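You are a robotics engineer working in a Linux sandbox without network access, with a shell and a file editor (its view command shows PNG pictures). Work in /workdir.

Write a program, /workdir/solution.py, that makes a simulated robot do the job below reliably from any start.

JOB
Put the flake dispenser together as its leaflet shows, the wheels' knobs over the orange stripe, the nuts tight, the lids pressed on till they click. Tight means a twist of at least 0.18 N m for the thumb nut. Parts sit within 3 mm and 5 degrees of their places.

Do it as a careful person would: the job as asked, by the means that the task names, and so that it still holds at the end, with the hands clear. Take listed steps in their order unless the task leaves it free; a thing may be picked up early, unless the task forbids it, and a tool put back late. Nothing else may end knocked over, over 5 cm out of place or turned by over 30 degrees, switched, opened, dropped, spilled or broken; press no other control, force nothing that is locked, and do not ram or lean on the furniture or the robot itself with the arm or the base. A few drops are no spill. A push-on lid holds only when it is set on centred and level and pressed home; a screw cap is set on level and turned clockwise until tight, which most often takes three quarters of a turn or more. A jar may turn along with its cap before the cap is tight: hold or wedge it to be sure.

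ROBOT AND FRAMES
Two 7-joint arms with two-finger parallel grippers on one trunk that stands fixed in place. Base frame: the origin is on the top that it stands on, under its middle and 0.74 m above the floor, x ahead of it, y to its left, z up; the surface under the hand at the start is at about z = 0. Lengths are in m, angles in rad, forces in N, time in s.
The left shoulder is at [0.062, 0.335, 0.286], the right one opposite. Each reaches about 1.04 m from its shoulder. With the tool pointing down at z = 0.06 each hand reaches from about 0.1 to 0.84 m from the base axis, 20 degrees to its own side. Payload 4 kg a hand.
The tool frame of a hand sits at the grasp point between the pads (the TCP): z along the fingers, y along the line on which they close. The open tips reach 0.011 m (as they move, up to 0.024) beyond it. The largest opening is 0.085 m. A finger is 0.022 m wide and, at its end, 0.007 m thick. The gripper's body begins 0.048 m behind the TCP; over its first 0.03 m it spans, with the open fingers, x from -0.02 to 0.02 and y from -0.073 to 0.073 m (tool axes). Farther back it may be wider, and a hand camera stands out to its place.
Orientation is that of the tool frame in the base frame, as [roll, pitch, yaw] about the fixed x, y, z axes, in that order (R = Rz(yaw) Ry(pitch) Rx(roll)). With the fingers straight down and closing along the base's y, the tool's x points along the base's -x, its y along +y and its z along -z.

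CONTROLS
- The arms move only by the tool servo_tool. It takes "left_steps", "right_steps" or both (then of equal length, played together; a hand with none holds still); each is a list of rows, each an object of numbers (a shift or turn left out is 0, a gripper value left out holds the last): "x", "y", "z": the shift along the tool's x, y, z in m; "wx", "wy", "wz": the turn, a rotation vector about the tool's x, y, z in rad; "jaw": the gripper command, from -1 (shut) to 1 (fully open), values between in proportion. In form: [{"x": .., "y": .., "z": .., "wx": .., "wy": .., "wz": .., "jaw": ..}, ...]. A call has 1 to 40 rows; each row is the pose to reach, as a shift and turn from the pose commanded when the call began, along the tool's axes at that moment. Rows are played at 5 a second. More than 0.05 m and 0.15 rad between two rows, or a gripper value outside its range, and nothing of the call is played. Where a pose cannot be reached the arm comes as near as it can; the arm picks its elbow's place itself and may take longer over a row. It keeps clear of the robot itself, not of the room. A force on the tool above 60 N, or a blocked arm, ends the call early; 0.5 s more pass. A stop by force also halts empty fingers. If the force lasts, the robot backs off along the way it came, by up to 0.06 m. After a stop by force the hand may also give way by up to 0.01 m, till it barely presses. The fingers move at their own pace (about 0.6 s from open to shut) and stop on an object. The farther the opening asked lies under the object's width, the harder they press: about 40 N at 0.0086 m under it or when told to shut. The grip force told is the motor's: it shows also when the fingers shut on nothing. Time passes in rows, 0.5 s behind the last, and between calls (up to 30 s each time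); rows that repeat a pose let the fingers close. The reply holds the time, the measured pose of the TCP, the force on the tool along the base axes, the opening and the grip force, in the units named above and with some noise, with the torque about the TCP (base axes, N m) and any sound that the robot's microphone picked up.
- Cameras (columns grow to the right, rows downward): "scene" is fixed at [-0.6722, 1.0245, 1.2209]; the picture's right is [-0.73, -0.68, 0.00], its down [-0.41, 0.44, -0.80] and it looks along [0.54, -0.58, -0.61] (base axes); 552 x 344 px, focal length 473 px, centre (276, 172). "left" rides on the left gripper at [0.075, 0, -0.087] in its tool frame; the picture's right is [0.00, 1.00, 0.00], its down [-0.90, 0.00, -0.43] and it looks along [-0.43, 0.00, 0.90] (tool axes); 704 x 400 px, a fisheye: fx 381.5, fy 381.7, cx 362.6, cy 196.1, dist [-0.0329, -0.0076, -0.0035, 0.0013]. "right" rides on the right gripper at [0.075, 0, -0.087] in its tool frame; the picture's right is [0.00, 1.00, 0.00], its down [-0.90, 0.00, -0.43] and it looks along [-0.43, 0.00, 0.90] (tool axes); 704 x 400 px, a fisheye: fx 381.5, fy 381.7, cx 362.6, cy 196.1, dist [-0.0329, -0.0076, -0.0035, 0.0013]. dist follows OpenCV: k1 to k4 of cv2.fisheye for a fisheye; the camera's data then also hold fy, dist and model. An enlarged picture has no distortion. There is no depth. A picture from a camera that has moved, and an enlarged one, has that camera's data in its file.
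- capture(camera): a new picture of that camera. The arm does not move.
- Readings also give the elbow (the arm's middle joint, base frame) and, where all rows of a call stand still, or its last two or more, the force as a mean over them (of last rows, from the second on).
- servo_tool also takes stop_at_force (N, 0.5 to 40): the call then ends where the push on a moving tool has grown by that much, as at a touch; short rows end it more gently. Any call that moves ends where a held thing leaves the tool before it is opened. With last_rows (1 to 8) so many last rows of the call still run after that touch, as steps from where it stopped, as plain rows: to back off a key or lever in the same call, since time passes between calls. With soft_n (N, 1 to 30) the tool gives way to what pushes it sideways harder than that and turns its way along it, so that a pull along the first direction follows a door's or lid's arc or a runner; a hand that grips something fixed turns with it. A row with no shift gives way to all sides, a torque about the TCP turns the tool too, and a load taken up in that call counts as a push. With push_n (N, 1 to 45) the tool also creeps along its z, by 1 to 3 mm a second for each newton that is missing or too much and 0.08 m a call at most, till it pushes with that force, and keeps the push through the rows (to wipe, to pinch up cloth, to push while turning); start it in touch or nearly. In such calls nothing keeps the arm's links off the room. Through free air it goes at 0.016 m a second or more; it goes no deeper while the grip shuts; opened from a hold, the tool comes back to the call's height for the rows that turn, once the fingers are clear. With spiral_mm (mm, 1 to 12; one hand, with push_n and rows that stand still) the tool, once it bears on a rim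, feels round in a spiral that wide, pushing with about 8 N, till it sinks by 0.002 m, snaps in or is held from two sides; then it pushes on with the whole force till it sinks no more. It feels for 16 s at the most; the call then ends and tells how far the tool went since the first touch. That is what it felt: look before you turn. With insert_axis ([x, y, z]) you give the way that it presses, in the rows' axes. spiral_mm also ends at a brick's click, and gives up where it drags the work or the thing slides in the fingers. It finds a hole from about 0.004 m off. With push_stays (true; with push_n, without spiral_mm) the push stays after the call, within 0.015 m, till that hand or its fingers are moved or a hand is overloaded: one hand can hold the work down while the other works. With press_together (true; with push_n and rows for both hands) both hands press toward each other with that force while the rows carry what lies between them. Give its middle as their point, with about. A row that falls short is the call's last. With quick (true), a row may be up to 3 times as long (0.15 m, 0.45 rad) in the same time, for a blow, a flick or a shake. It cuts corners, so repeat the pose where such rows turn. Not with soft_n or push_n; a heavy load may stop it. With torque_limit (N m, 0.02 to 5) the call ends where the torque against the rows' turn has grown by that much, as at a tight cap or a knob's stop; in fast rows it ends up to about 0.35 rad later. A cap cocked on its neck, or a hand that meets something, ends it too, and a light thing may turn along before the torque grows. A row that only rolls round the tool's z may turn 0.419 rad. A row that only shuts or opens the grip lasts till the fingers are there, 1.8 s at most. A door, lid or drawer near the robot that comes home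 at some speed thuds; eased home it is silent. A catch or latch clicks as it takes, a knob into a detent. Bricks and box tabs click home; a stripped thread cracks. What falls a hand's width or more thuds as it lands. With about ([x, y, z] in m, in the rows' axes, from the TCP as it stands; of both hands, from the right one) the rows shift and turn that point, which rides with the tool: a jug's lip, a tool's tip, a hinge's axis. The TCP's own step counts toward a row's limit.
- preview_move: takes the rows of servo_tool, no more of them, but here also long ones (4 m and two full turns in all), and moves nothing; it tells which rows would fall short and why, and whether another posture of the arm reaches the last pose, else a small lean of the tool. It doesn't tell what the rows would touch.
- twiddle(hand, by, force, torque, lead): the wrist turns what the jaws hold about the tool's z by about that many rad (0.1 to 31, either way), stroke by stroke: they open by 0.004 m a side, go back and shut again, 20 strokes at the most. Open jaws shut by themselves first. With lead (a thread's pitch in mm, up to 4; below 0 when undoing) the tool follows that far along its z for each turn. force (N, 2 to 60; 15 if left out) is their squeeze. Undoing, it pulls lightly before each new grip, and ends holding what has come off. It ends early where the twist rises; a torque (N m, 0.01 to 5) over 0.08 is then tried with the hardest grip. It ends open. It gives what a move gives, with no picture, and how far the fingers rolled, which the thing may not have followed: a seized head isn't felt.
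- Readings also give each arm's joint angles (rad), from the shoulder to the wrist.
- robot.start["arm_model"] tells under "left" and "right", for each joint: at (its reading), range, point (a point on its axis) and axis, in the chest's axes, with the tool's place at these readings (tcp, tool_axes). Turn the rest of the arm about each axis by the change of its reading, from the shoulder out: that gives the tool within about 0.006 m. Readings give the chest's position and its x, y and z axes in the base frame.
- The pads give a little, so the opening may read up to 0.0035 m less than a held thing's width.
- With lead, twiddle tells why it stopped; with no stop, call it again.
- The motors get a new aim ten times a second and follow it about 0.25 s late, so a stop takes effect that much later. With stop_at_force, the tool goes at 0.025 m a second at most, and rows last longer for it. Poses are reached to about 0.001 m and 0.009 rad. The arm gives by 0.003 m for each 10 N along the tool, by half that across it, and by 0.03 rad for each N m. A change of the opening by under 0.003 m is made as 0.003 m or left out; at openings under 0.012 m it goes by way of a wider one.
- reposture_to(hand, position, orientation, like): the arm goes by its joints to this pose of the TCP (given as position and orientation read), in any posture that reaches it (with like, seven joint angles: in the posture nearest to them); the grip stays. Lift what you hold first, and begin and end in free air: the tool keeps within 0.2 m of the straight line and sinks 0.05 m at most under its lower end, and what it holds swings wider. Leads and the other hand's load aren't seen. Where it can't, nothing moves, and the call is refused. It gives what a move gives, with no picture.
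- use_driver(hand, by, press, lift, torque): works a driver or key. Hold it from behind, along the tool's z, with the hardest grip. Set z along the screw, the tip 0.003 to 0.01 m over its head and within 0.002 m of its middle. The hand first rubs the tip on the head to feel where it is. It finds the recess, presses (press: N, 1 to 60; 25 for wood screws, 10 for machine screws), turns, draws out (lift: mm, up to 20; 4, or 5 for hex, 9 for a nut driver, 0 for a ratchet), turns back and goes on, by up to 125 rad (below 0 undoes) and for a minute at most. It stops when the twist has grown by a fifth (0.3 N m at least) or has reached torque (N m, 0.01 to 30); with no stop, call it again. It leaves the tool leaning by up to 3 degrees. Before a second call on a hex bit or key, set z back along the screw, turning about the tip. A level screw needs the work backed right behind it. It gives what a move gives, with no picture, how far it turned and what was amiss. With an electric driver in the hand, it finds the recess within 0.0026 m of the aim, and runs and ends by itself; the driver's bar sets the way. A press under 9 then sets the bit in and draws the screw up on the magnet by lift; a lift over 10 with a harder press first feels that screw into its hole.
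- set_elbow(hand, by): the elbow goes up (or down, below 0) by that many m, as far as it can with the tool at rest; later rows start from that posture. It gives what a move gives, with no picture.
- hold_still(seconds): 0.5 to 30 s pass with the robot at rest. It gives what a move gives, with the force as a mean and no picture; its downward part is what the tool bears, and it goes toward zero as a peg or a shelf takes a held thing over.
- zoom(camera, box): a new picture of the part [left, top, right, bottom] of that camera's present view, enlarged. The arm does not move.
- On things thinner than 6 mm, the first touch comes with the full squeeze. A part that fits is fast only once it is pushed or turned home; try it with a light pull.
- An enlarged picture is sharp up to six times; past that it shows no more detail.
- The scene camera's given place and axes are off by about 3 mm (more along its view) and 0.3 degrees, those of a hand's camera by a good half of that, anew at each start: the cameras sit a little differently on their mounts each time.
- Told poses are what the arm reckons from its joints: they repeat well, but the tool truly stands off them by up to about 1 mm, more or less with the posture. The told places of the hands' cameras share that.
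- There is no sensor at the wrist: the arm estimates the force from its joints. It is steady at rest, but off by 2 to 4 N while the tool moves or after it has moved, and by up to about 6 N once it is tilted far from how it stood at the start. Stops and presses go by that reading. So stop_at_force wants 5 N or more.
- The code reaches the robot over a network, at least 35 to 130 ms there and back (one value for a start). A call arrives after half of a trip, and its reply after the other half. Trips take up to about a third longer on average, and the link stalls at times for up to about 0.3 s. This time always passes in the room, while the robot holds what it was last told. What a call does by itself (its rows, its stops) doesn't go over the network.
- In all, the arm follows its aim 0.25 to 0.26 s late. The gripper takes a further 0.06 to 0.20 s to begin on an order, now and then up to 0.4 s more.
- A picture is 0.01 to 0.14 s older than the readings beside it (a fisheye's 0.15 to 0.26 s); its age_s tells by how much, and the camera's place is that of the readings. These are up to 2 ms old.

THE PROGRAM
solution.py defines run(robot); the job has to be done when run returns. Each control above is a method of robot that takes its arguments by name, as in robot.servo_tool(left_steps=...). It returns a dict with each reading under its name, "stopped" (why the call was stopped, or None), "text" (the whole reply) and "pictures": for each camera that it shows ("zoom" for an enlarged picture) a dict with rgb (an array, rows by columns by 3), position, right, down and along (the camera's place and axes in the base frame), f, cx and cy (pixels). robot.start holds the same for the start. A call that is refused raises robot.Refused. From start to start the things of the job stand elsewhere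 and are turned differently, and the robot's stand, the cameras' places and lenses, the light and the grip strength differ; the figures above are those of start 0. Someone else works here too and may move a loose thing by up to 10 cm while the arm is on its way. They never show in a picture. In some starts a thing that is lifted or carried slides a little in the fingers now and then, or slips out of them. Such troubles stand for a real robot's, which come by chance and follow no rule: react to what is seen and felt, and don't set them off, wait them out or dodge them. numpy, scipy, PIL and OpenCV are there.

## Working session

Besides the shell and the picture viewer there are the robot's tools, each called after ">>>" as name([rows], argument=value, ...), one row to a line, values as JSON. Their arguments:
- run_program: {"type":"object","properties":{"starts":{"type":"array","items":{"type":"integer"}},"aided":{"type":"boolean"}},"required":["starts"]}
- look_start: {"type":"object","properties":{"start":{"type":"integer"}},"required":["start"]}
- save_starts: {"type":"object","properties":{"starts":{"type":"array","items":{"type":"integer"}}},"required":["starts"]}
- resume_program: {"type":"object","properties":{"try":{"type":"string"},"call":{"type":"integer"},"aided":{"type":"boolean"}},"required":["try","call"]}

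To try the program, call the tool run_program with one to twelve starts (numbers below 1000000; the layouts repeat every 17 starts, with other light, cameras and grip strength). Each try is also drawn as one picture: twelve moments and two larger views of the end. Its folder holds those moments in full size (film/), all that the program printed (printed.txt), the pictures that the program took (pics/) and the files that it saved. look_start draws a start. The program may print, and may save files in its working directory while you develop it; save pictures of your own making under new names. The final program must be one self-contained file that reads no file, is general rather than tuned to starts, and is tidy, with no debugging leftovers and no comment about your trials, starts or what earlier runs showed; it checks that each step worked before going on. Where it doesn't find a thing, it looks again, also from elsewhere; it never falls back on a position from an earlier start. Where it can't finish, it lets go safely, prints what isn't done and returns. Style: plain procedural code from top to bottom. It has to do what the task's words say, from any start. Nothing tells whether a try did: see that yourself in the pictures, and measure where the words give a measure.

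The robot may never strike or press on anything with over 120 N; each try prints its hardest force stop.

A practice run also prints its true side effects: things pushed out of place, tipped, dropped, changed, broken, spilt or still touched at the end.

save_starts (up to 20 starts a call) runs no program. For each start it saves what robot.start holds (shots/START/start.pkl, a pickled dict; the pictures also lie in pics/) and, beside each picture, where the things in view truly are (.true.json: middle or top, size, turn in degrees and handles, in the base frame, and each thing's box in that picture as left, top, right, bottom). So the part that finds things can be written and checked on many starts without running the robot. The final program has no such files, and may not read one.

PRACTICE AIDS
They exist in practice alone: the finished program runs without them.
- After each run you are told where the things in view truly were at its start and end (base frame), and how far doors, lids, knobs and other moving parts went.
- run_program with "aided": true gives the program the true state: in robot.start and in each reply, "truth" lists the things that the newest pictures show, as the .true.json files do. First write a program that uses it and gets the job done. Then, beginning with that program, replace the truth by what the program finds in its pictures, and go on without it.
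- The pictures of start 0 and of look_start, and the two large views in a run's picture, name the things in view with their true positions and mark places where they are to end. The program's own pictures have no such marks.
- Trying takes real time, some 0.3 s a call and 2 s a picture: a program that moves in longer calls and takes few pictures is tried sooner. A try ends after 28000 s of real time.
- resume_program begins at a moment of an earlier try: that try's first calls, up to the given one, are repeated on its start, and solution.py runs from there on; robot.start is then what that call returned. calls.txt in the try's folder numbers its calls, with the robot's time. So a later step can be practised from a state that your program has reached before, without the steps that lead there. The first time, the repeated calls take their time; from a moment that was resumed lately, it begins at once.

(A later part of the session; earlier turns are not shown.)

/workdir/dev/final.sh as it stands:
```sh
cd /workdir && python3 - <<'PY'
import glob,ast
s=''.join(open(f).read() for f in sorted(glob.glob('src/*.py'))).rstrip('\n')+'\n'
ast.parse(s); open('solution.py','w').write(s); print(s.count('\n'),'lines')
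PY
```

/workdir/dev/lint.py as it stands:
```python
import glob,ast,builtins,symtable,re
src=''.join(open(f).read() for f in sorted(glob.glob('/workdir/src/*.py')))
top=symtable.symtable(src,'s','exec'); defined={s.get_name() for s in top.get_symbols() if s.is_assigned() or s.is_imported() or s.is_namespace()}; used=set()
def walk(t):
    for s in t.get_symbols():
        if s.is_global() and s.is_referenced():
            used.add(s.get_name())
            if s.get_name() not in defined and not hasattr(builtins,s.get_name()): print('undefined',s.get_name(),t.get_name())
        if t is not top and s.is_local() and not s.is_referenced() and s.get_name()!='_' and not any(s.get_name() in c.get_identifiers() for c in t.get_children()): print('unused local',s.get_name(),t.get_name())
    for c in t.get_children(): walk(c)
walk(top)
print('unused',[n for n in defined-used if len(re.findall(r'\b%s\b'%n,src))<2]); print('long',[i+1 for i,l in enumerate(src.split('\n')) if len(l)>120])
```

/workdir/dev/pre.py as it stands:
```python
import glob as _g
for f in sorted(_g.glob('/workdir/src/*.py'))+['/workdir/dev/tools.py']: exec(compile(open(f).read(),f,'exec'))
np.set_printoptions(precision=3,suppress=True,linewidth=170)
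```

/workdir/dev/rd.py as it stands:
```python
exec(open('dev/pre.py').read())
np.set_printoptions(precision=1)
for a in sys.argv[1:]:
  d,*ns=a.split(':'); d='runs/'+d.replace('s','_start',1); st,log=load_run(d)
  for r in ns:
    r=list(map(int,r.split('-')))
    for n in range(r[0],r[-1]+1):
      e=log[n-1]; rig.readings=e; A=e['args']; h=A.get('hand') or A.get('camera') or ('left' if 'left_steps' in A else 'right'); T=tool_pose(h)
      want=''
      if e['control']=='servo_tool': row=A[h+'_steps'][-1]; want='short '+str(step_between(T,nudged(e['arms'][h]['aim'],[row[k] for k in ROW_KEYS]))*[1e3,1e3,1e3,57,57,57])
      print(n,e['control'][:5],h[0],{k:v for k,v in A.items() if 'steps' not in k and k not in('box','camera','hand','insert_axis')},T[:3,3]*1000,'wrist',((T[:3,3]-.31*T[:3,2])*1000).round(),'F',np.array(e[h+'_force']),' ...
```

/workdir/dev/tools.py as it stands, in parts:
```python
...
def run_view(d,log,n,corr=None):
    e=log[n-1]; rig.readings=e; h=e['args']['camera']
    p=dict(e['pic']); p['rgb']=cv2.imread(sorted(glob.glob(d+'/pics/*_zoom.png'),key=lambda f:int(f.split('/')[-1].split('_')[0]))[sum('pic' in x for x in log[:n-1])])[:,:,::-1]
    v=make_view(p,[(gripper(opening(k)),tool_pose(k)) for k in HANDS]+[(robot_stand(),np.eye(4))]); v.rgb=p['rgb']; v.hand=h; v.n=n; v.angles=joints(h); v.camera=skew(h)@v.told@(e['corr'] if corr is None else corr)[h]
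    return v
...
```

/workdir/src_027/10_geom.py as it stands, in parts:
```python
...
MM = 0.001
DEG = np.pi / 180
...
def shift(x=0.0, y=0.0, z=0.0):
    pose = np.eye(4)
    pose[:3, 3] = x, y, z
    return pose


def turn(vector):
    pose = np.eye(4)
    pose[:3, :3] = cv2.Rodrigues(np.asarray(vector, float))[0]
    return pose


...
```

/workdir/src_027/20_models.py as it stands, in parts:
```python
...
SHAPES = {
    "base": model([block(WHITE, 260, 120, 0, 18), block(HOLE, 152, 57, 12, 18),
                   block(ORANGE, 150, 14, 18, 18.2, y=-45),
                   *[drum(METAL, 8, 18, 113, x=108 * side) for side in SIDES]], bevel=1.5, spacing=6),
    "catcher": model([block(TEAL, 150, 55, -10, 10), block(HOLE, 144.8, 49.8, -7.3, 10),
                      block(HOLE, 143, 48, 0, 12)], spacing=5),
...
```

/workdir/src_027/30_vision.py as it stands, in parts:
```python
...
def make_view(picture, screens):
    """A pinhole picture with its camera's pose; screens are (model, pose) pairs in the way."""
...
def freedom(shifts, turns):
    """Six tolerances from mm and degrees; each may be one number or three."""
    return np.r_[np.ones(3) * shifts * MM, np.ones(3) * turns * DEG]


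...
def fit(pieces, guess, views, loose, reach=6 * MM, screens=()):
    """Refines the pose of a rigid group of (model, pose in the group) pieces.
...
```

```bash
cd /workdir && python3 dev/rd.py 030s288:355-372 | cut -c1-190
```

```text
355 servo r {} [ 301.4 -563.8  122.4] wrist [ 280. -640.  422.] F [-2.8  0.8 -1.8] w52.1 short [-0.5  0.8  0.9 -0.1 -0.1  0. ] [ 0.8  0.4 -0.2  2.   0.4  0.9  0.6]
356 servo r {} [ 314.3 -234.5  126. ] wrist [ 326. -508.  271.] F [2.3 1.  1.9] w52.1 short [ 1.5 -0.5  0.8  0.2  0.3  0.3] [ 0.4  0.8 -0.3  2.3  1.   1.3  2. ]
357 servo r {} [ 300.8 -131.6  105.1] wrist [ 301. -431.  186.] F [4.  2.1 1.2] w52.1 short [ 0.2 -0.8 -0.2 -0.1  0.1 -0.1] [ 0.2  1.1 -0.2  2.4  1.3  1.4  2.7]
358 servo r {} [ 301.  -131.8  104.2] wrist [ 301. -431.  185.] F [3.6 0.7 0.4] w52.1 short [ 0.4 -1.  -0.1  0.   0.2  0. ] [ 0.2  1.1 -0.2  2.4  1.3  1.4  2.7]
359 zoom r {} [ 301.  -131.8  104.2] wrist [ 301. -431.  185.] F [3.6 0.7 0.4] w52.1  [ 0.2  1.1 -0.2  2.4  1.3  1.4  2.7]
360 servo r {'stop_at_force': 10} [ 301.1 -132.9   79.8] wrist [ 301. -433.  158.] F [1.9 2.1 2.6] w52.1 short [-0.1 -1.4  0.7 -0.1 -0.2 -0.2] [ 0.2  1.2 -0.2  2.4  1.3  1.4  2.7]
361 servo r {'stop_at_force': 8} [ 300.5 -131.6   66.4] wrist [ 302. -431.  148.] F [4.1 1.8 2.6] w52.1 short [-5.9 -0.7  1.  -0.3  0.5 -0.2] [ 0.2  1.2 -0.2  2.4  1.3  1.4  2.7]
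362 servo r {} [ 300.3 -131.7   66.7] wrist [ 300. -431.  148.] F [2.8 2.4 4.2] w60.8 short [ 0.1 -0.3  0.3  0.3  0.   0.4] [ 0.2  1.2 -0.2  2.4  1.3  1.4  2.6]
363 servo r {} [ 300.8 -202.2   85.2] wrist [ 300. -502.  164.] F [3.  0.7 0.9] w61.3 short [ 0.8 -0.5  1.1  0.4 -0.5  0.4] [ 0.4  1.2 -0.3  2.3  1.1  1.4  2.7]
364 servo r {} [ 288.8 -207.9  285.3] wrist [ 288. -508.  364.] F [1.4 1.5 2.1] w60.8 short [ 0.5  0.4  0.5  0.2 -0.2  0.2] [-0.1  0.6 -1.   2.4  0.8  2.   3. ]
365 repos r {'position': [0.21, -0.54, 0.2857], 'orientation': [3.141592653589793, 0.0, -2.220446049250313e-16], 'like': [-0.9505468408120752, -0.08679929162074584, -0.0, 2.0143416345290563,
366 servo r {} [ 295.1 -424.4  240.2] wrist [ 316. -385.  547.] F [-2.   0.4  1. ] w60.8 short [-0.6  0.3  0.1  0.1  0.1 -0.1] [ 0.5 -0.   0.3  2.1 -0.2  1.1  0.1]
367 servo r {} [ 301.2 -278.2  195.4] wrist [ 279. -205.  496.] F [-3.3  0.4  0.9] w60.8 short [-0.7  0.1  0.4 -0.  -0.1 -0.1] [ 0.2  0.1  0.7  2.2 -0.4  0.9  1.2]
368 servo r {} [ 215.8 -154.3  150.1] wrist [ 132. -106.  445.] F [-3.3  0.   0.3] w60.8 short [ 0.1  0.9  0.4 -0.1 -0.2  0.1] [-0.5  0.2  0.8  2.4 -0.7  0.8  2.4]
369 zoom r {} [ 215.8 -154.3  150.1] wrist [ 132. -106.  445.] F [-3.3  0.   0.3] w60.8  [-0.5  0.2  0.8  2.4 -0.7  0.8  2.4]
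370 set_e r {'by': 0.15} [ 215.8 -154.4  150.1] wrist [ 131. -107.  445.] F [-4.8  1.1  0.1] w60.8  [-0.8  0.2  0.5  2.4 -0.6  0.8  2.3]
371 servo r {} [ 315.4 -128.4  157.8] wrist [ 315. -129.  468.] F [-0.8  1.1  0.2] w60.8 short [-0.1  0.5  0.2 -0.1 -0.  -0.3] [-0.4  0.3  0.4  2.1 -0.1  0.8  1.4]
372 servo r {} [ 315.2 -128.5  157.9] wrist [ 315. -129.  468.] F [-2.3  0.7 -0.8] w60.8 short [-0.   0.3  0.3 -0.1  0.   0.2] [-0.4  0.3  0.4  2.1 -0.1  0.8  1.3]
```

```bash
cd /workdir && sh dev/final.sh && python3 dev/lint.py | grep -v 'unused local'; grep -n 'print(\|open(\|pickle\|truth\|import ' solution.py; diff -r src src_027 && echo same
```

```text
2123 lines
unused ['run']
long []
7:from dataclasses import dataclass
8:from functools import lru_cache
9:from itertools import product
10:from types import SimpleNamespace as Record
12:import cv2
13:import numpy as np
14:from scipy import ndimage
15:from scipy.spatial.transform import Rotation
1642:        print(f"A {arm.held} has slipped out of the fingers and will be fetched again.")
2113:        print("Nothing is done: the dispenser's base was not found.")
2123:        print("Not done:", ", ".join(step.kind for step in undone(steps)))
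same
```

>>> run_program(starts=[5100,5101,5102,5103,5104,5105,5106,5107])

```text
start 5100: the program ran to its end; ended at 1990 s after 678 calls; force stops 0; side effects: none; picture: runs/031_start5100/film.png
truly, at the start (base frame, m): dispenser base middle [0.305, 0.023, 0.054], turned -4.0 degrees; crumb catcher middle [0.363, 0.303, 0.015], turned -93.0 degrees; bridge plate middle [0.453, 0.298, 0.023], turned -93.0 degrees; pillar middle [0.367, 0.476, 0.008], turned 6.0 degrees; chute middle [0.35, -0.25, 0.042], turned -89.0 degrees; paddle wheel middle [0.263, -0.271, 0.023], turned -89.0 degrees; hopper middle [0.44, -0.248, 0.055], turned -89.0 degrees; pillar middle [0.438, 0.127, 0.008], turned -177.0 degrees; chute middle [0.273, -0.468, 0.04], turned 180.0 degrees; paddle wheel middle [0.265, -0.411, 0.023], turned -89.0 degrees; hopper middle [0.443, -0.428, 0.055], turned -89.0 degrees; thumb nut middle [0.28, 0.34, 0.013], turned -93.0 degrees; hopper lid middle [0.351, -0.34, 0.022], turned -89.0 degrees; thumb nut middle [0.302, 0.286, 0.013], turned -98.0 degrees; hopper lid middle [0.441, -0.338, 0.022], turned -89.0 degrees; dispenser leaflet middle [0.603, 0.017, 0.13], turned -93.0 degrees
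truly, at the end (base frame, m): dispenser base middle [0.305, 0.023, 0.054], turned -4.0 degrees; crumb catcher middle [0.306, 0.024, 0.019], turned -4.0 degrees; bridge plate middle [0.306, 0.024, 0.089], turned -4.0 degrees; pillar middle [0.413, 0.015, 0.05], turned -161.0 degrees; chute middle [0.351, 0.021, 0.11], turned -4.0 degrees; paddle wheel middle [0.261, 0.02, 0.115], turned -4.0 degrees; hopper middle [0.262, 0.028, 0.183], turned -4.0 degrees; pillar middle [0.198, 0.031, 0.05], turned 61.0 degrees; chute middle [0.262, 0.028, 0.11], turned 176.0 degrees; paddle wheel middle [0.351, 0.014, 0.115], turned -4.0 degrees; hopper middle [0.352, 0.021, 0.183], turned -4.0 degrees; thumb nut middle [0.413, 0.016, 0.101], turned -134.0 degrees; hopper lid middle [0.352, 0.021, 0.238], turned -4.0 degrees; thumb nut middle [0.198, 0.031, 0.101], turned -112.0 degrees; hopper lid middle [0.262, 0.028, 0.238], turned -4.0 degrees; hopper board middle [0.351, -0.34, 0.011], turned -89.0 degrees

start 5101: the program ran to its end; ended at 1931 s after 672 calls; force stops 0; side effects: none; picture: runs/031_start5101/film.png
truly, at the start (base frame, m): dispenser base middle [0.299, -0.096, 0.05], turned 77.0 degrees; crumb catcher middle [0.365, 0.251, 0.011], turned -96.0 degrees; bridge plate middle [0.455, 0.241, 0.019], turned -96.0 degrees; chute middle [0.331, -0.327, 0.038], turned -98.0 degrees; paddle wheel middle [0.242, -0.334, 0.018], turned -98.0 degrees; hopper middle [0.42, -0.34, 0.051], turned -98.0 degrees; pillar middle [0.275, 0.133, 0.036], turned -155.0 degrees; chute middle [0.305, -0.505, 0.038], turned -98.0 degrees; paddle wheel middle [0.222, -0.473, 0.018], turned -98.0 degrees; hopper middle [0.394, -0.518, 0.051],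 turned -98.0 degrees; thumb nut middle [0.393, 0.357, 0.009], turned 74.0 degrees; hopper lid middle [0.318, -0.416, 0.018], turned -98.0 degrees; thumb nut middle [0.297, 0.264, 0.009], turned -46.0 degrees; hopper lid middle [0.407, -0.429, 0.018], turned -98.0 degrees; dispenser leaflet middle [0.605, -0.055, 0.125], turned -92.0 degrees; hopper board middle [0.318, -0.416, 0.007], turned -98.0 degrees
truly, at the end (base frame, m): dispenser base middle [0.297, -0.095, 0.05], turned 75.0 degrees; crumb catcher middle [0.296, -0.095, 0.015], turned -105.0 degrees; bridge plate middle [0.296, -0.095, 0.085], turned -105.0 degrees; pillar middle [0.269, -0.199, 0.046], turned -99.0 degrees; chute middle [0.285, -0.139, 0.106], turned -104.0 degrees; paddle wheel middle [0.292, -0.14, 0.111], turned 76.0 degrees; hopper middle [0.308, -0.051, 0.179], turned -15.0 degrees; pillar middle [0.324, 0.009, 0.046], turned -158.0 degrees; chute middle [0.308, -0.051, 0.106], turned -105.0 degrees; paddle wheel middle [0.313, -0.052, 0.111], turned 75.0 degrees; hopper middle [0.286, -0.139, 0.179], turned -14.0 degrees; thumb nut middle [0.269, -0.2, 0.097], turned -23.0 degrees; hopper lid middle [0.286, -0.139, 0.233], turned -14.0 degrees; thumb nut middle [0.324, 0.009, 0.097], turned -87.0 degrees; hopper lid middle [0.308, -0.051, 0.233], turned -15.0 degrees; hopper board middle [0.318, -0.416, 0.007], turned -98.0 degrees

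start 5102: the program ran to its end; ended at 2076 s after 738 calls; force stops 0; side effects: none; picture: runs/031_start5102/film.png
truly, at the start (base frame, m): dispenser base middle [0.335, 0.007, 0.051], turned -13.0 degrees; crumb catcher middle [0.339, 0.219, 0.012], turned 103.0 degrees; bridge plate middle [0.437, 0.334, 0.02], turned -80.0 degrees; pillar middle [0.339, 0.425, 0.037], turned -7.0 degrees; chute middle [0.277, -0.167, 0.037], turned 64.0 degrees; paddle wheel middle [0.283, -0.277, 0.02], turned -10.0 degrees; hopper middle [0.455, -0.213, 0.052], turned -96.0 degrees; pillar middle [0.282, 0.21, 0.037], turned -80.0 degrees; chute middle [0.348, -0.383, 0.039], turned -96.0 degrees; paddle wheel middle [0.263, -0.355, 0.02], turned -96.0 degrees; hopper middle [0.438, -0.392, 0.052], turned -96.0 degrees; thumb nut middle [0.286, 0.331, 0.01], turned 103.0 degrees; hopper lid middle [0.357, -0.294, 0.019], turned -96.0 degrees; thumb nut middle [0.29, 0.429, 0.01], turned -60.0 degrees; hopper lid middle [0.446, -0.303, 0.019], turned -96.0 degrees; hopper board middle [0.357, -0.294, 0.008], turned -96.0 degrees
truly, at the end (base frame, m): dispenser base middle [0.335, 0.008, 0.051], turned -13.0 degrees; crumb catcher middle [0.336, 0.008, 0.016], turned 167.0 degrees; bridge plate middle [0.335, 0.008, 0.086], turned -13.0 degrees; pillar middle [0.23, 0.031, 0.047], turned -95.0 degrees; chute middle [0.291, 0.018, 0.107], turned -12.0 degrees; paddle wheel middle [0.289, 0.011, 0.112], turned -12.0 degrees; hopper middle [0.38, -0.002, 0.18], turned -13.0 degrees; pillar middle [0.44, -0.016, 0.047], turned -88.0 degrees; chute middle [0.379, -0.002, 0.107], turned -13.0 degrees; paddle wheel middle [0.377, -0.01,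 0.112], turned -12.0 degrees; hopper middle [0.291, 0.018, 0.18], turned -12.0 degrees; thumb nut middle [0.23, 0.031, 0.098], turned 121.0 degrees; hopper lid middle [0.38, -0.002, 0.234], turned -13.0 degrees; thumb nut middle [0.44, -0.016, 0.098], turned -75.0 degrees; hopper lid middle [0.291, 0.018, 0.234], turned -12.0 degrees; pillar board middle [0.354, 0.319, 0.005], turned -80.0 degrees
A chute has slipped out of the fingers and will be fetched again.
A hopper has slipped out of the fingers and will be fetched again.

start 5103: the program ran to its end; ended at 1759 s after 624 calls; force stops 0; side effects: none; picture: runs/031_start5103/film.png
truly, at the start (base frame, m): dispenser base middle [0.291, 0.005, 0.05], turned 59.0 degrees; crumb catcher middle [0.387, 0.254, 0.011], turned 107.0 degrees; bridge plate middle [0.486, 0.287, 0.019], turned -93.0 degrees; pillar middle [0.359, 0.378, 0.036], turned -170.0 degrees; chute middle [0.356, -0.246, 0.038], turned -93.0 degrees; paddle wheel middle [0.268, -0.26, 0.019], turned -93.0 degrees; hopper middle [0.446, -0.251, 0.051], turned -93.0 degrees; pillar middle [0.306, 0.203, 0.036], turned -93.0 degrees; chute middle [0.345, -0.425, 0.038], turned -93.0 degrees; paddle wheel middle [0.267, -0.34, 0.019], turned -156.0 degrees; hopper middle [0.435, -0.43, 0.051], turned -93.0 degrees; thumb nut middle [0.313, 0.331, 0.009], turned -93.0 degrees; hopper lid middle [0.35, -0.335, 0.018], turned -93.0 degrees; thumb nut middle [0.431, 0.399, 0.009], turned -62.0 degrees; hopper lid middle [0.44, -0.341, 0.018], turned -93.0 degrees; hopper board middle [0.35, -0.335, 0.007], turned -93.0 degrees
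truly, at the end (base frame, m): dispenser base middle [0.294, 0.01, 0.05], turned 66.0 degrees; crumb catcher middle [0.295, 0.009, 0.015], turned 66.0 degrees; bridge plate middle [0.295, 0.01, 0.085], turned -114.0 degrees; pillar middle [0.338, 0.109, 0.046], turned 139.0 degrees; chute middle [0.313, 0.051, 0.106], turned -114.0 degrees; paddle wheel middle [0.32, 0.049, 0.111], turned 66.0 degrees; hopper middle [0.314, 0.051, 0.179], turned -24.0 degrees; pillar middle [0.251, -0.089, 0.046], turned -121.0 degrees; chute middle [0.277, -0.032, 0.106], turned -114.0 degrees; paddle wheel middle [0.284, -0.036, 0.111], turned 66.0 degrees; hopper middle [0.277, -0.032, 0.179], turned -24.0 degrees; thumb nut middle [0.251, -0.089, 0.097], turned -126.0 degrees; hopper lid middle [0.277, -0.032, 0.233], turned -24.0 degrees; thumb nut middle [0.338, 0.108, 0.097], turned -131.0 degrees; hopper lid middle [0.314, 0.051, 0.233], turned -24.0 degrees; hopper board middle [0.35, -0.335, 0.007], turned -93.0 degrees

start 5104: the program ran to its end; ended at 2310 s after 802 calls; force stops 0; side effects: none; picture: runs/031_start5104/film.png
truly, at the start (base frame, m): dispenser base middle [0.341, 0.015, 0.049], turned -35.0 degrees; crumb catcher middle [0.347, 0.301, 0.01], turned -84.0 degrees; bridge plate middle [0.437, 0.311, 0.018], turned -84.0 degrees; pillar middle [0.321, 0.41, 0.035], turned 31.0 degrees; chute middle [0.326, -0.306, 0.035], turned 125.0 degrees; paddle wheel middle [0.348, -0.179, 0.017], turned 171.0 degrees; hopper middle [0.497, -0.197, 0.05], turned -83.0 degrees; pillar middle [0.273, 0.197, 0.035], turned -84.0 degrees; chute middle [0.447, -0.499, 0.018], turned -172.0 degrees; paddle wheel middle [0.34, -0.377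, 0.017], turned -83.0 degrees; hopper middle [0.518, -0.376, 0.05], turned -83.0 degrees; thumb nut middle [0.259, 0.324, 0.008], turned -84.0 degrees; hopper lid middle [0.418, -0.297, 0.017], turned -83.0 degrees; thumb nut middle [0.291, 0.276, 0.008], turned 166.0 degrees; hopper lid middle [0.507, -0.287, 0.017], turned -83.0 degrees; hopper board middle [0.418, -0.297, 0.006], turned -83.0 degrees
truly, at the end (base frame, m): dispenser base middle [0.337, 0.009, 0.049], turned -34.0 degrees; crumb catcher middle [0.337, 0.009, 0.014], turned 146.0 degrees; bridge plate middle [0.336, 0.01, 0.084], turned -34.0 degrees; pillar middle [0.247, 0.07, 0.045], turned -26.0 degrees; chute middle [0.299, 0.035, 0.105], turned -34.0 degrees; paddle wheel middle [0.295, 0.029, 0.11], turned -34.0 degrees; hopper middle [0.375, -0.016, 0.178], turned -34.0 degrees; pillar middle [0.426, -0.052, 0.045], turned -117.0 degrees; chute middle [0.374, -0.016, 0.105], turned -34.0 degrees; paddle wheel middle [0.37, -0.021, 0.11], turned -34.0 degrees; hopper middle [0.299, 0.036, 0.178], turned -34.0 degrees; thumb nut middle [0.248, 0.07, 0.096], turned -104.0 degrees; hopper lid middle [0.375, -0.016, 0.232], turned -34.0 degrees; thumb nut middle [0.426, -0.052, 0.096], turned 50.0 degrees; hopper lid middle [0.299, 0.036, 0.232], turned -34.0 degrees; pillar board middle [0.352, 0.301, 0.003], turned -84.0 degrees
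A nut has slipped out of the fingers and will be fetched again.
A chute has slipped out of the fingers and will be fetched again.
A lid has slipped out of the fingers and will be fetched again.
A lid has slipped out of the fingers and will be fetched again.

start 5105: the program ran to its end; ended at 2373 s after 815 calls; force stops 0; side effects: none; picture: runs/031_start5105/film.png
truly, at the start (base frame, m): dispenser base middle [0.373, 0.0, 0.055], turned -75.0 degrees; crumb catcher middle [0.298, 0.286, 0.016], turned 95.0 degrees; bridge plate middle [0.404, 0.3, 0.024], turned -87.0 degrees; pillar middle [0.244, 0.408, 0.041], turned 108.0 degrees; chute middle [0.353, -0.18, 0.024], turned -13.0 degrees; paddle wheel middle [0.262, -0.34, 0.024], turned -32.0 degrees; hopper middle [0.44, -0.282, 0.056], turned -95.0 degrees; pillar middle [0.245, 0.174, 0.041], turned -22.0 degrees; chute middle [0.335, -0.454, 0.043], turned -95.0 degrees; paddle wheel middle [0.25, -0.426, 0.024], turned -95.0 degrees; hopper middle [0.425, -0.461, 0.056], turned -95.0 degrees; thumb nut middle [0.297, 0.422, 0.014], turned 21.0 degrees; hopper lid middle [0.343, -0.364, 0.023], turned -95.0 degrees; thumb nut middle [0.233, 0.226, 0.014], turned -104.0 degrees; hopper lid middle [0.433, -0.372, 0.023], turned -95.0 degrees; dispenser leaflet middle [0.592, -0.019, 0.131], turned -89.0 degrees
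truly, at the end (base frame, m): dispenser base middle [0.375, 0.001, 0.055], turned -75.0 degrees; crumb catcher middle [0.375, 0.001, 0.02], turned 105.0 degrees; bridge plate middle [0.374, 0.002, 0.09], turned -75.0 degrees; pillar middle [0.403, -0.103, 0.051], turned 157.0 degrees; chute middle [0.386, -0.042, 0.111], turned -75.0 degrees; paddle wheel middle [0.356, 0.044, 0.116], turned -75.0 degrees; hopper middle [0.363, 0.045, 0.184], turned -75.0 degrees; pillar middle [0.347, 0.105, 0.051], turned -23.0 degrees; chute middle [0.363, 0.045, 0.111], turned -75.0 degrees; paddle wheel middle [0.38, -0.044, 0.116], turned -75.0 degrees; hopper middle [0.387, -0.042, 0.184], turned -75.0 degrees; thumb nut middle [0.403, -0.103, 0.102], turned 61.0 degrees; hopper lid middle [0.387, -0.042, 0.238], turned -75.0 degrees; thumb nut middle [0.347, 0.106, 0.102], turned -101.0 degrees; hopper lid middle [0.363, 0.045, 0.238], turned -75.0 degrees; hopper board middle [0.343, -0.364, 0.012], turned -95.0 degrees
A chute has slipped out of the fingers and will be fetched again.
A wheel has slipped out of the fingers and will be fetched again.

start 5106: the program ran to its end; ended at 1865 s after 673 calls; force stops 0; side effects: none; picture: runs/031_start5106/film.png
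truly, at the start (base frame, m): dispenser base middle [0.334, 0.055, 0.048], turned 26.0 degrees; crumb catcher middle [0.352, 0.315, 0.009], turned -89.0 degrees; bridge plate middle [0.442, 0.316, 0.017], turned -89.0 degrees; pillar middle [0.424, 0.486, 0.026], turned -65.0 degrees; chute middle [0.293, -0.095, 0.017], turned 16.0 degrees; paddle wheel middle [0.3, -0.224, 0.017], turned -87.0 degrees; hopper middle [0.501, -0.083, 0.021], turned -1.0 degrees; pillar middle [0.296, 0.217, 0.034], turned -51.0 degrees; chute middle [0.353, -0.499, 0.017], turned -100.0 degrees; paddle wheel middle [0.307, -0.364, 0.017], turned -87.0 degrees; hopper middle [0.485, -0.375, 0.049], turned -87.0 degrees; thumb nut middle [0.276, 0.387, 0.007], turned -73.0 degrees; hopper lid middle [0.391, -0.29, 0.016], turned -87.0 degrees; thumb nut middle [0.364, 0.208, 0.007], turned -65.0 degrees; hopper lid middle [0.48, -0.285, 0.016], turned -87.0 degrees; hopper board middle [0.391, -0.29, 0.005], turned -87.0 degrees
truly, at the end (base frame, m): dispenser base middle [0.332, 0.056, 0.048], turned 26.0 degrees; crumb catcher middle [0.333, 0.057, 0.013], turned -154.0 degrees; bridge plate middle [0.332, 0.056, 0.083], turned 26.0 degrees; pillar middle [0.43, 0.103, 0.044], turned -118.0 degrees; chute middle [0.373, 0.076, 0.104], turned 26.0 degrees; paddle wheel middle [0.375, 0.071, 0.109], turned 26.0 degrees; hopper middle [0.292, 0.037, 0.177], turned 26.0 degrees; pillar middle [0.236, 0.008, 0.044], turned -72.0 degrees; chute middle [0.292, 0.037, 0.104], turned -154.0 degrees; paddle wheel middle [0.295, 0.032, 0.109], turned 26.0 degrees; hopper middle [0.373, 0.076, 0.177], turned -64.0 degrees; thumb nut middle [0.235, 0.008, 0.095], turned -27.0 degrees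; hopper lid middle [0.292, 0.037, 0.231], turned -64.0 degrees; thumb nut middle [0.429, 0.104, 0.095], turned -94.0 degrees; hopper lid middle [0.373, 0.076, 0.231], turned -64.0 degrees; pillar board middle [0.357, 0.315, 0.002], turned -89.0 degrees

start 5107: the program ran to its end; ended at 1797 s after 619 calls; force stops 0; side effects: none; picture: runs/031_start5107/film.png
truly, at the start (base frame, m): dispenser base middle [0.336, -0.024, 0.054], turned 23.0 degrees; crumb catcher middle [0.273, 0.316, 0.015], turned -77.0 degrees; bridge plate middle [0.361, 0.337, 0.023], turned -77.0 degrees; pillar middle [0.237, 0.428, 0.04], turned -116.0 degrees; chute middle [0.382, -0.245, 0.042], turned -84.0 degrees; paddle wheel middle [0.297, -0.274, 0.023], turned -84.0 degrees; hopper middle [0.471, -0.236, 0.055], turned -84.0 degrees; pillar middle [0.252, 0.195, 0.04], turned 12.0 degrees; chute middle [0.401, -0.424, 0.042], turned -84.0 degrees; paddle wheel middle [0.312, -0.414, 0.023], turned -84.0 degrees; hopper middle [0.49, -0.414, 0.055], turned -84.0 degrees; thumb nut middle [0.205, 0.282, 0.013], turned 29.0 degrees; hopper lid middle [0.391, -0.335, 0.022], turned -84.0 degrees; thumb nut middle [0.31, 0.207, 0.013], turned -137.0 degrees; hopper lid middle [0.481, -0.325, 0.022], turned -84.0 degrees; dispenser leaflet middle [0.6, 0.031, 0.13], turned -84.0 degrees
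truly, at the end (base frame, m): dispenser base middle [0.336, -0.023, 0.054], turned 23.0 degrees; crumb catcher middle [0.336, -0.022, 0.019], turned -157.0 degrees; bridge plate middle [0.336, -0.023, 0.089], turned 23.0 degrees; pillar middle [0.236, -0.065, 0.05], turned -74.0 degrees; chute middle [0.295, -0.04, 0.11], turned 23.0 degrees; paddle wheel middle [0.298, -0.047, 0.115], turned 23.0 degrees; hopper middle [0.378, -0.005, 0.183], turned -67.0 degrees; pillar middle [0.435, 0.019, 0.05], turned -19.0 degrees; chute middle [0.378, -0.005, 0.11], turned 23.0 degrees; paddle wheel middle [0.38, -0.012, 0.115], turned 23.0 degrees; hopper middle [0.295, -0.041, 0.183], turned -67.0 degrees; thumb nut middle [0.236, -0.065, 0.101], turned -53.0 degrees; hopper lid middle [0.295, -0.041, 0.237], turned -67.0 degrees; thumb nut middle [0.436, 0.018, 0.101], turned 176.0 degrees; hopper lid middle [0.378, -0.005, 0.237], turned -67.0 degrees; pillar board middle [0.278, 0.317, 0.008], turned -77.0 degrees
```

View /workdir/runs/031_start5103/film.png

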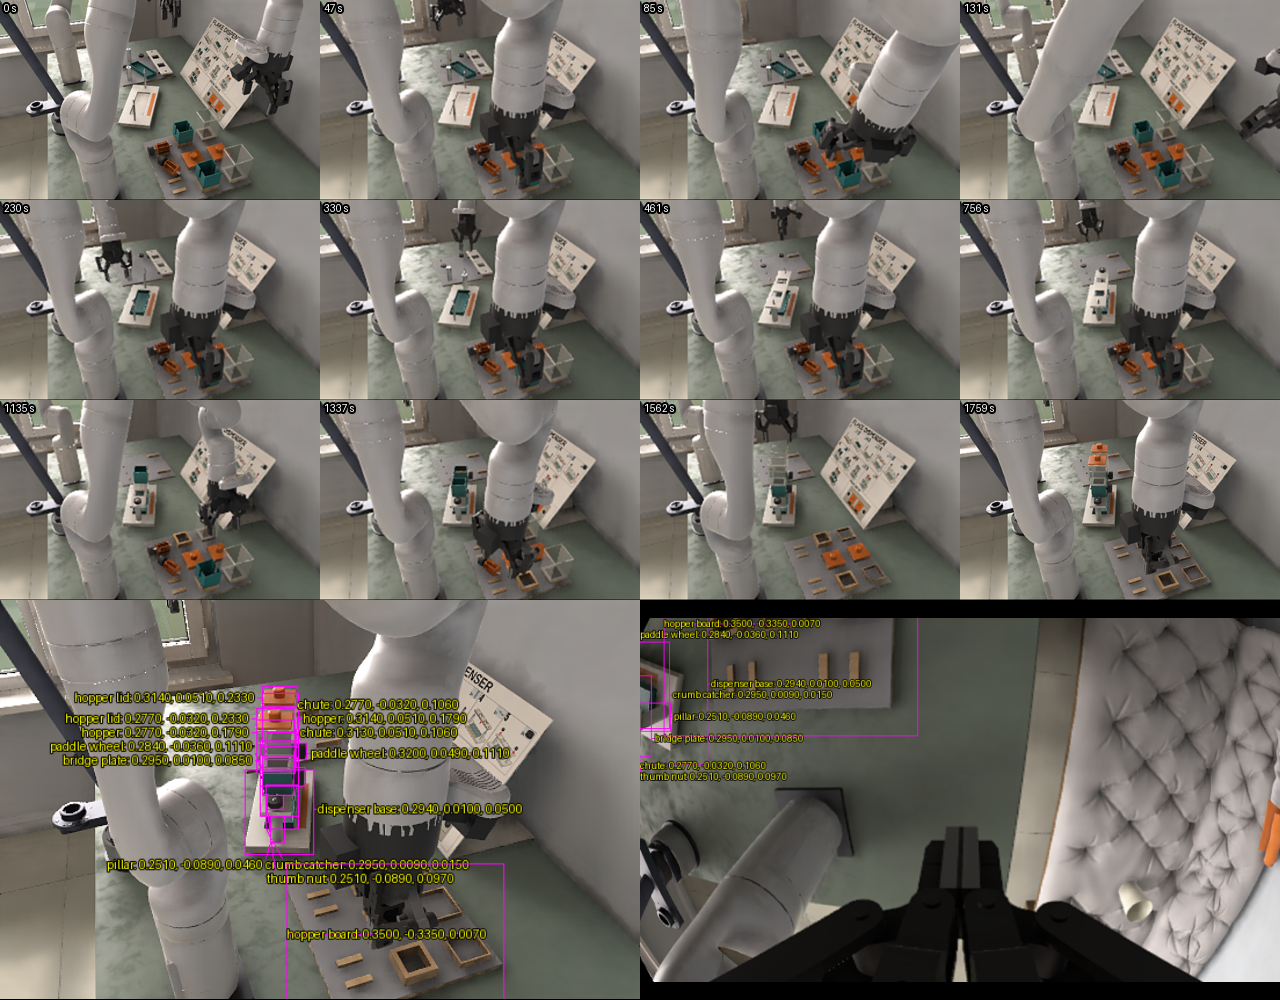

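```bash
cd /workdir; grep -n twiddle runs/031_start5103/calls.txt; ls runs/031_start5103/pics | grep png | tr '\n' ' ' | sed 's/_zoom.png//g' | cut -c1-900; cat dev/pre.py | head -40
```

```text
239:239 607.1 s twiddle
240:240 679.0 s twiddle
241:241 717.0 s twiddle
297:297 905.0 s twiddle
298:298 964.5 s twiddle
299:299 1016.4 s twiddle
000_left.png 000_right.png 000_scene.png 010 012 015 018 024 028 034 037 040 047 049 052 055 061 065 070 073 076 083 086 089 092 099 101 104 112 117 121 124 126 129 132 136 143 145 147 151 155 157 160 163 166 169 173 180 182 184 187 192 194 196 198 201 203 207 215 217 219 223 229 231 233 236 240 242 246 253 255 257 263 267 269 271 273 286 288 290 294 297 300 309 317 319 321 324 328 330 332 336 349 351 353 356 359 361 365 373 375 377 380 384 386 388 391 394 396 401 408 410 412 417 421 423 425 434 437 439 444 452 454 456 459 463 465 467 473 475 478 487 495 498 500 503 509 512 514 519 521 523 526 532 534 536 539 544 546 548 551 553 555 559 566 568 570 573 577 580 582 585 588 590 593 600 602 604 612 616 618 620 623 635 637 639 643 650 652 654 662 666 668 671 673 
import glob as _g
for f in sorted(_g.glob('/workdir/src/*.py'))+['/workdir/dev/tools.py']: exec(compile(open(f).read(),f,'exec'))
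np.set_printoptions(precision=3,suppress=True,linewidth=170)
```

```bash
cd /workdir && cat > /tmp/b.py <<'E'
exec(open('dev/pre.py').read())
import json,glob
from PIL import Image
d='runs/031_start5103'
calls=[l.split() for l in open(d+'/calls.txt') if l.split()[-1]=='zoom']
fs=sorted(glob.glob(d+'/pics/*_zoom.png'))
print(len(calls),len(fs))
for c,f in zip(calls,fs):
    if not 215<int(c[0])<325: continue
    j=json.load(open(f[:-4]+'.json')); j=j.get('camera',j); j['rgb']=np.array(Image.open(f).convert('RGB'))
    v=make_view(j,[])
    best=max((fit([(SHAPES['base'],np.eye(4)),(SHAPES['plate'],shift(z=.092))],shift(x,y,-.007)@turn(Z*a*DEG),[v],freedom([8,8,1],[.1,.1,4]),8*MM) for x,y,a in((.291,.005,59),(.294,.010,66),(.292,.007,62.5))),key=lambda r:r[1])
    print(c[0],c[1],f[-12:-9],(best[0][:2,3]*1000).round(),round(np.degrees(np.arctan2(best[0][1,0],best[0][0,0])),1),round(best[1],2))
E
python3 /tmp/b.py
```

```text
182 182
216 488.9 253 [290.   5.] 59.3 0.89
218 490.6 255 [291.   4.] 59.4 0.88
220 492.6 257 [291.   5.] 61.0 0.44
225 515.1 263 [295.   9.] 59.3 0.31
229 523.7 267 [295.   8.] 66.1 0.85
231 528.1 269 [295.   8.] 66.1 0.88
233 531.6 271 [295.   8.] 66.1 0.92
235 537.5 273 [295.   8.] 66.1 0.66
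245 725.6 286 [294.   9.] 66.3 0.89
247 730.1 288 [295.   9.] 66.3 0.89
249 733.5 290 [294.   9.] 66.3 0.91
253 745.5 294 [291.   5.] 59.0 0.0
256 751.8 297 [291.   5.] 59.0 0.0
258 756.5 300 [291.   5.] 59.0 0.0
267 784.3 309 [291.   5.] 59.0 0.0
274 801.3 317 [293.  13.] 66.3 0.83
276 803.0 319 [293.  12.] 66.2 0.82
278 804.7 321 [298.  12.] 63.9 0.61
281 808.0 324 [286.   8.] 61.9 0.33
285 816.0 328 [293.  12.] 66.1 0.84
287 820.9 330 [293.  12.] 66.0 0.82
289 824.8 332 [292.  12.] 66.2 0.86
293 833.7 336 [292.   9.] 66.2 0.82
303 1027.2 349 [292.  12.] 66.0 0.83
305 1032.1 351 [292.  12.] 65.9 0.82
307 1036.0 353 [291.  12.] 66.0 0.87
310 1046.4 356 [295.  11.] 67.6 0.23
313 1052.3 359 [297.  15.] 66.2 0.79
315 1056.6 361 [295.   7.] 65.2 0.41
319 1069.8 365 [291.   5.] 59.0 0.0
```

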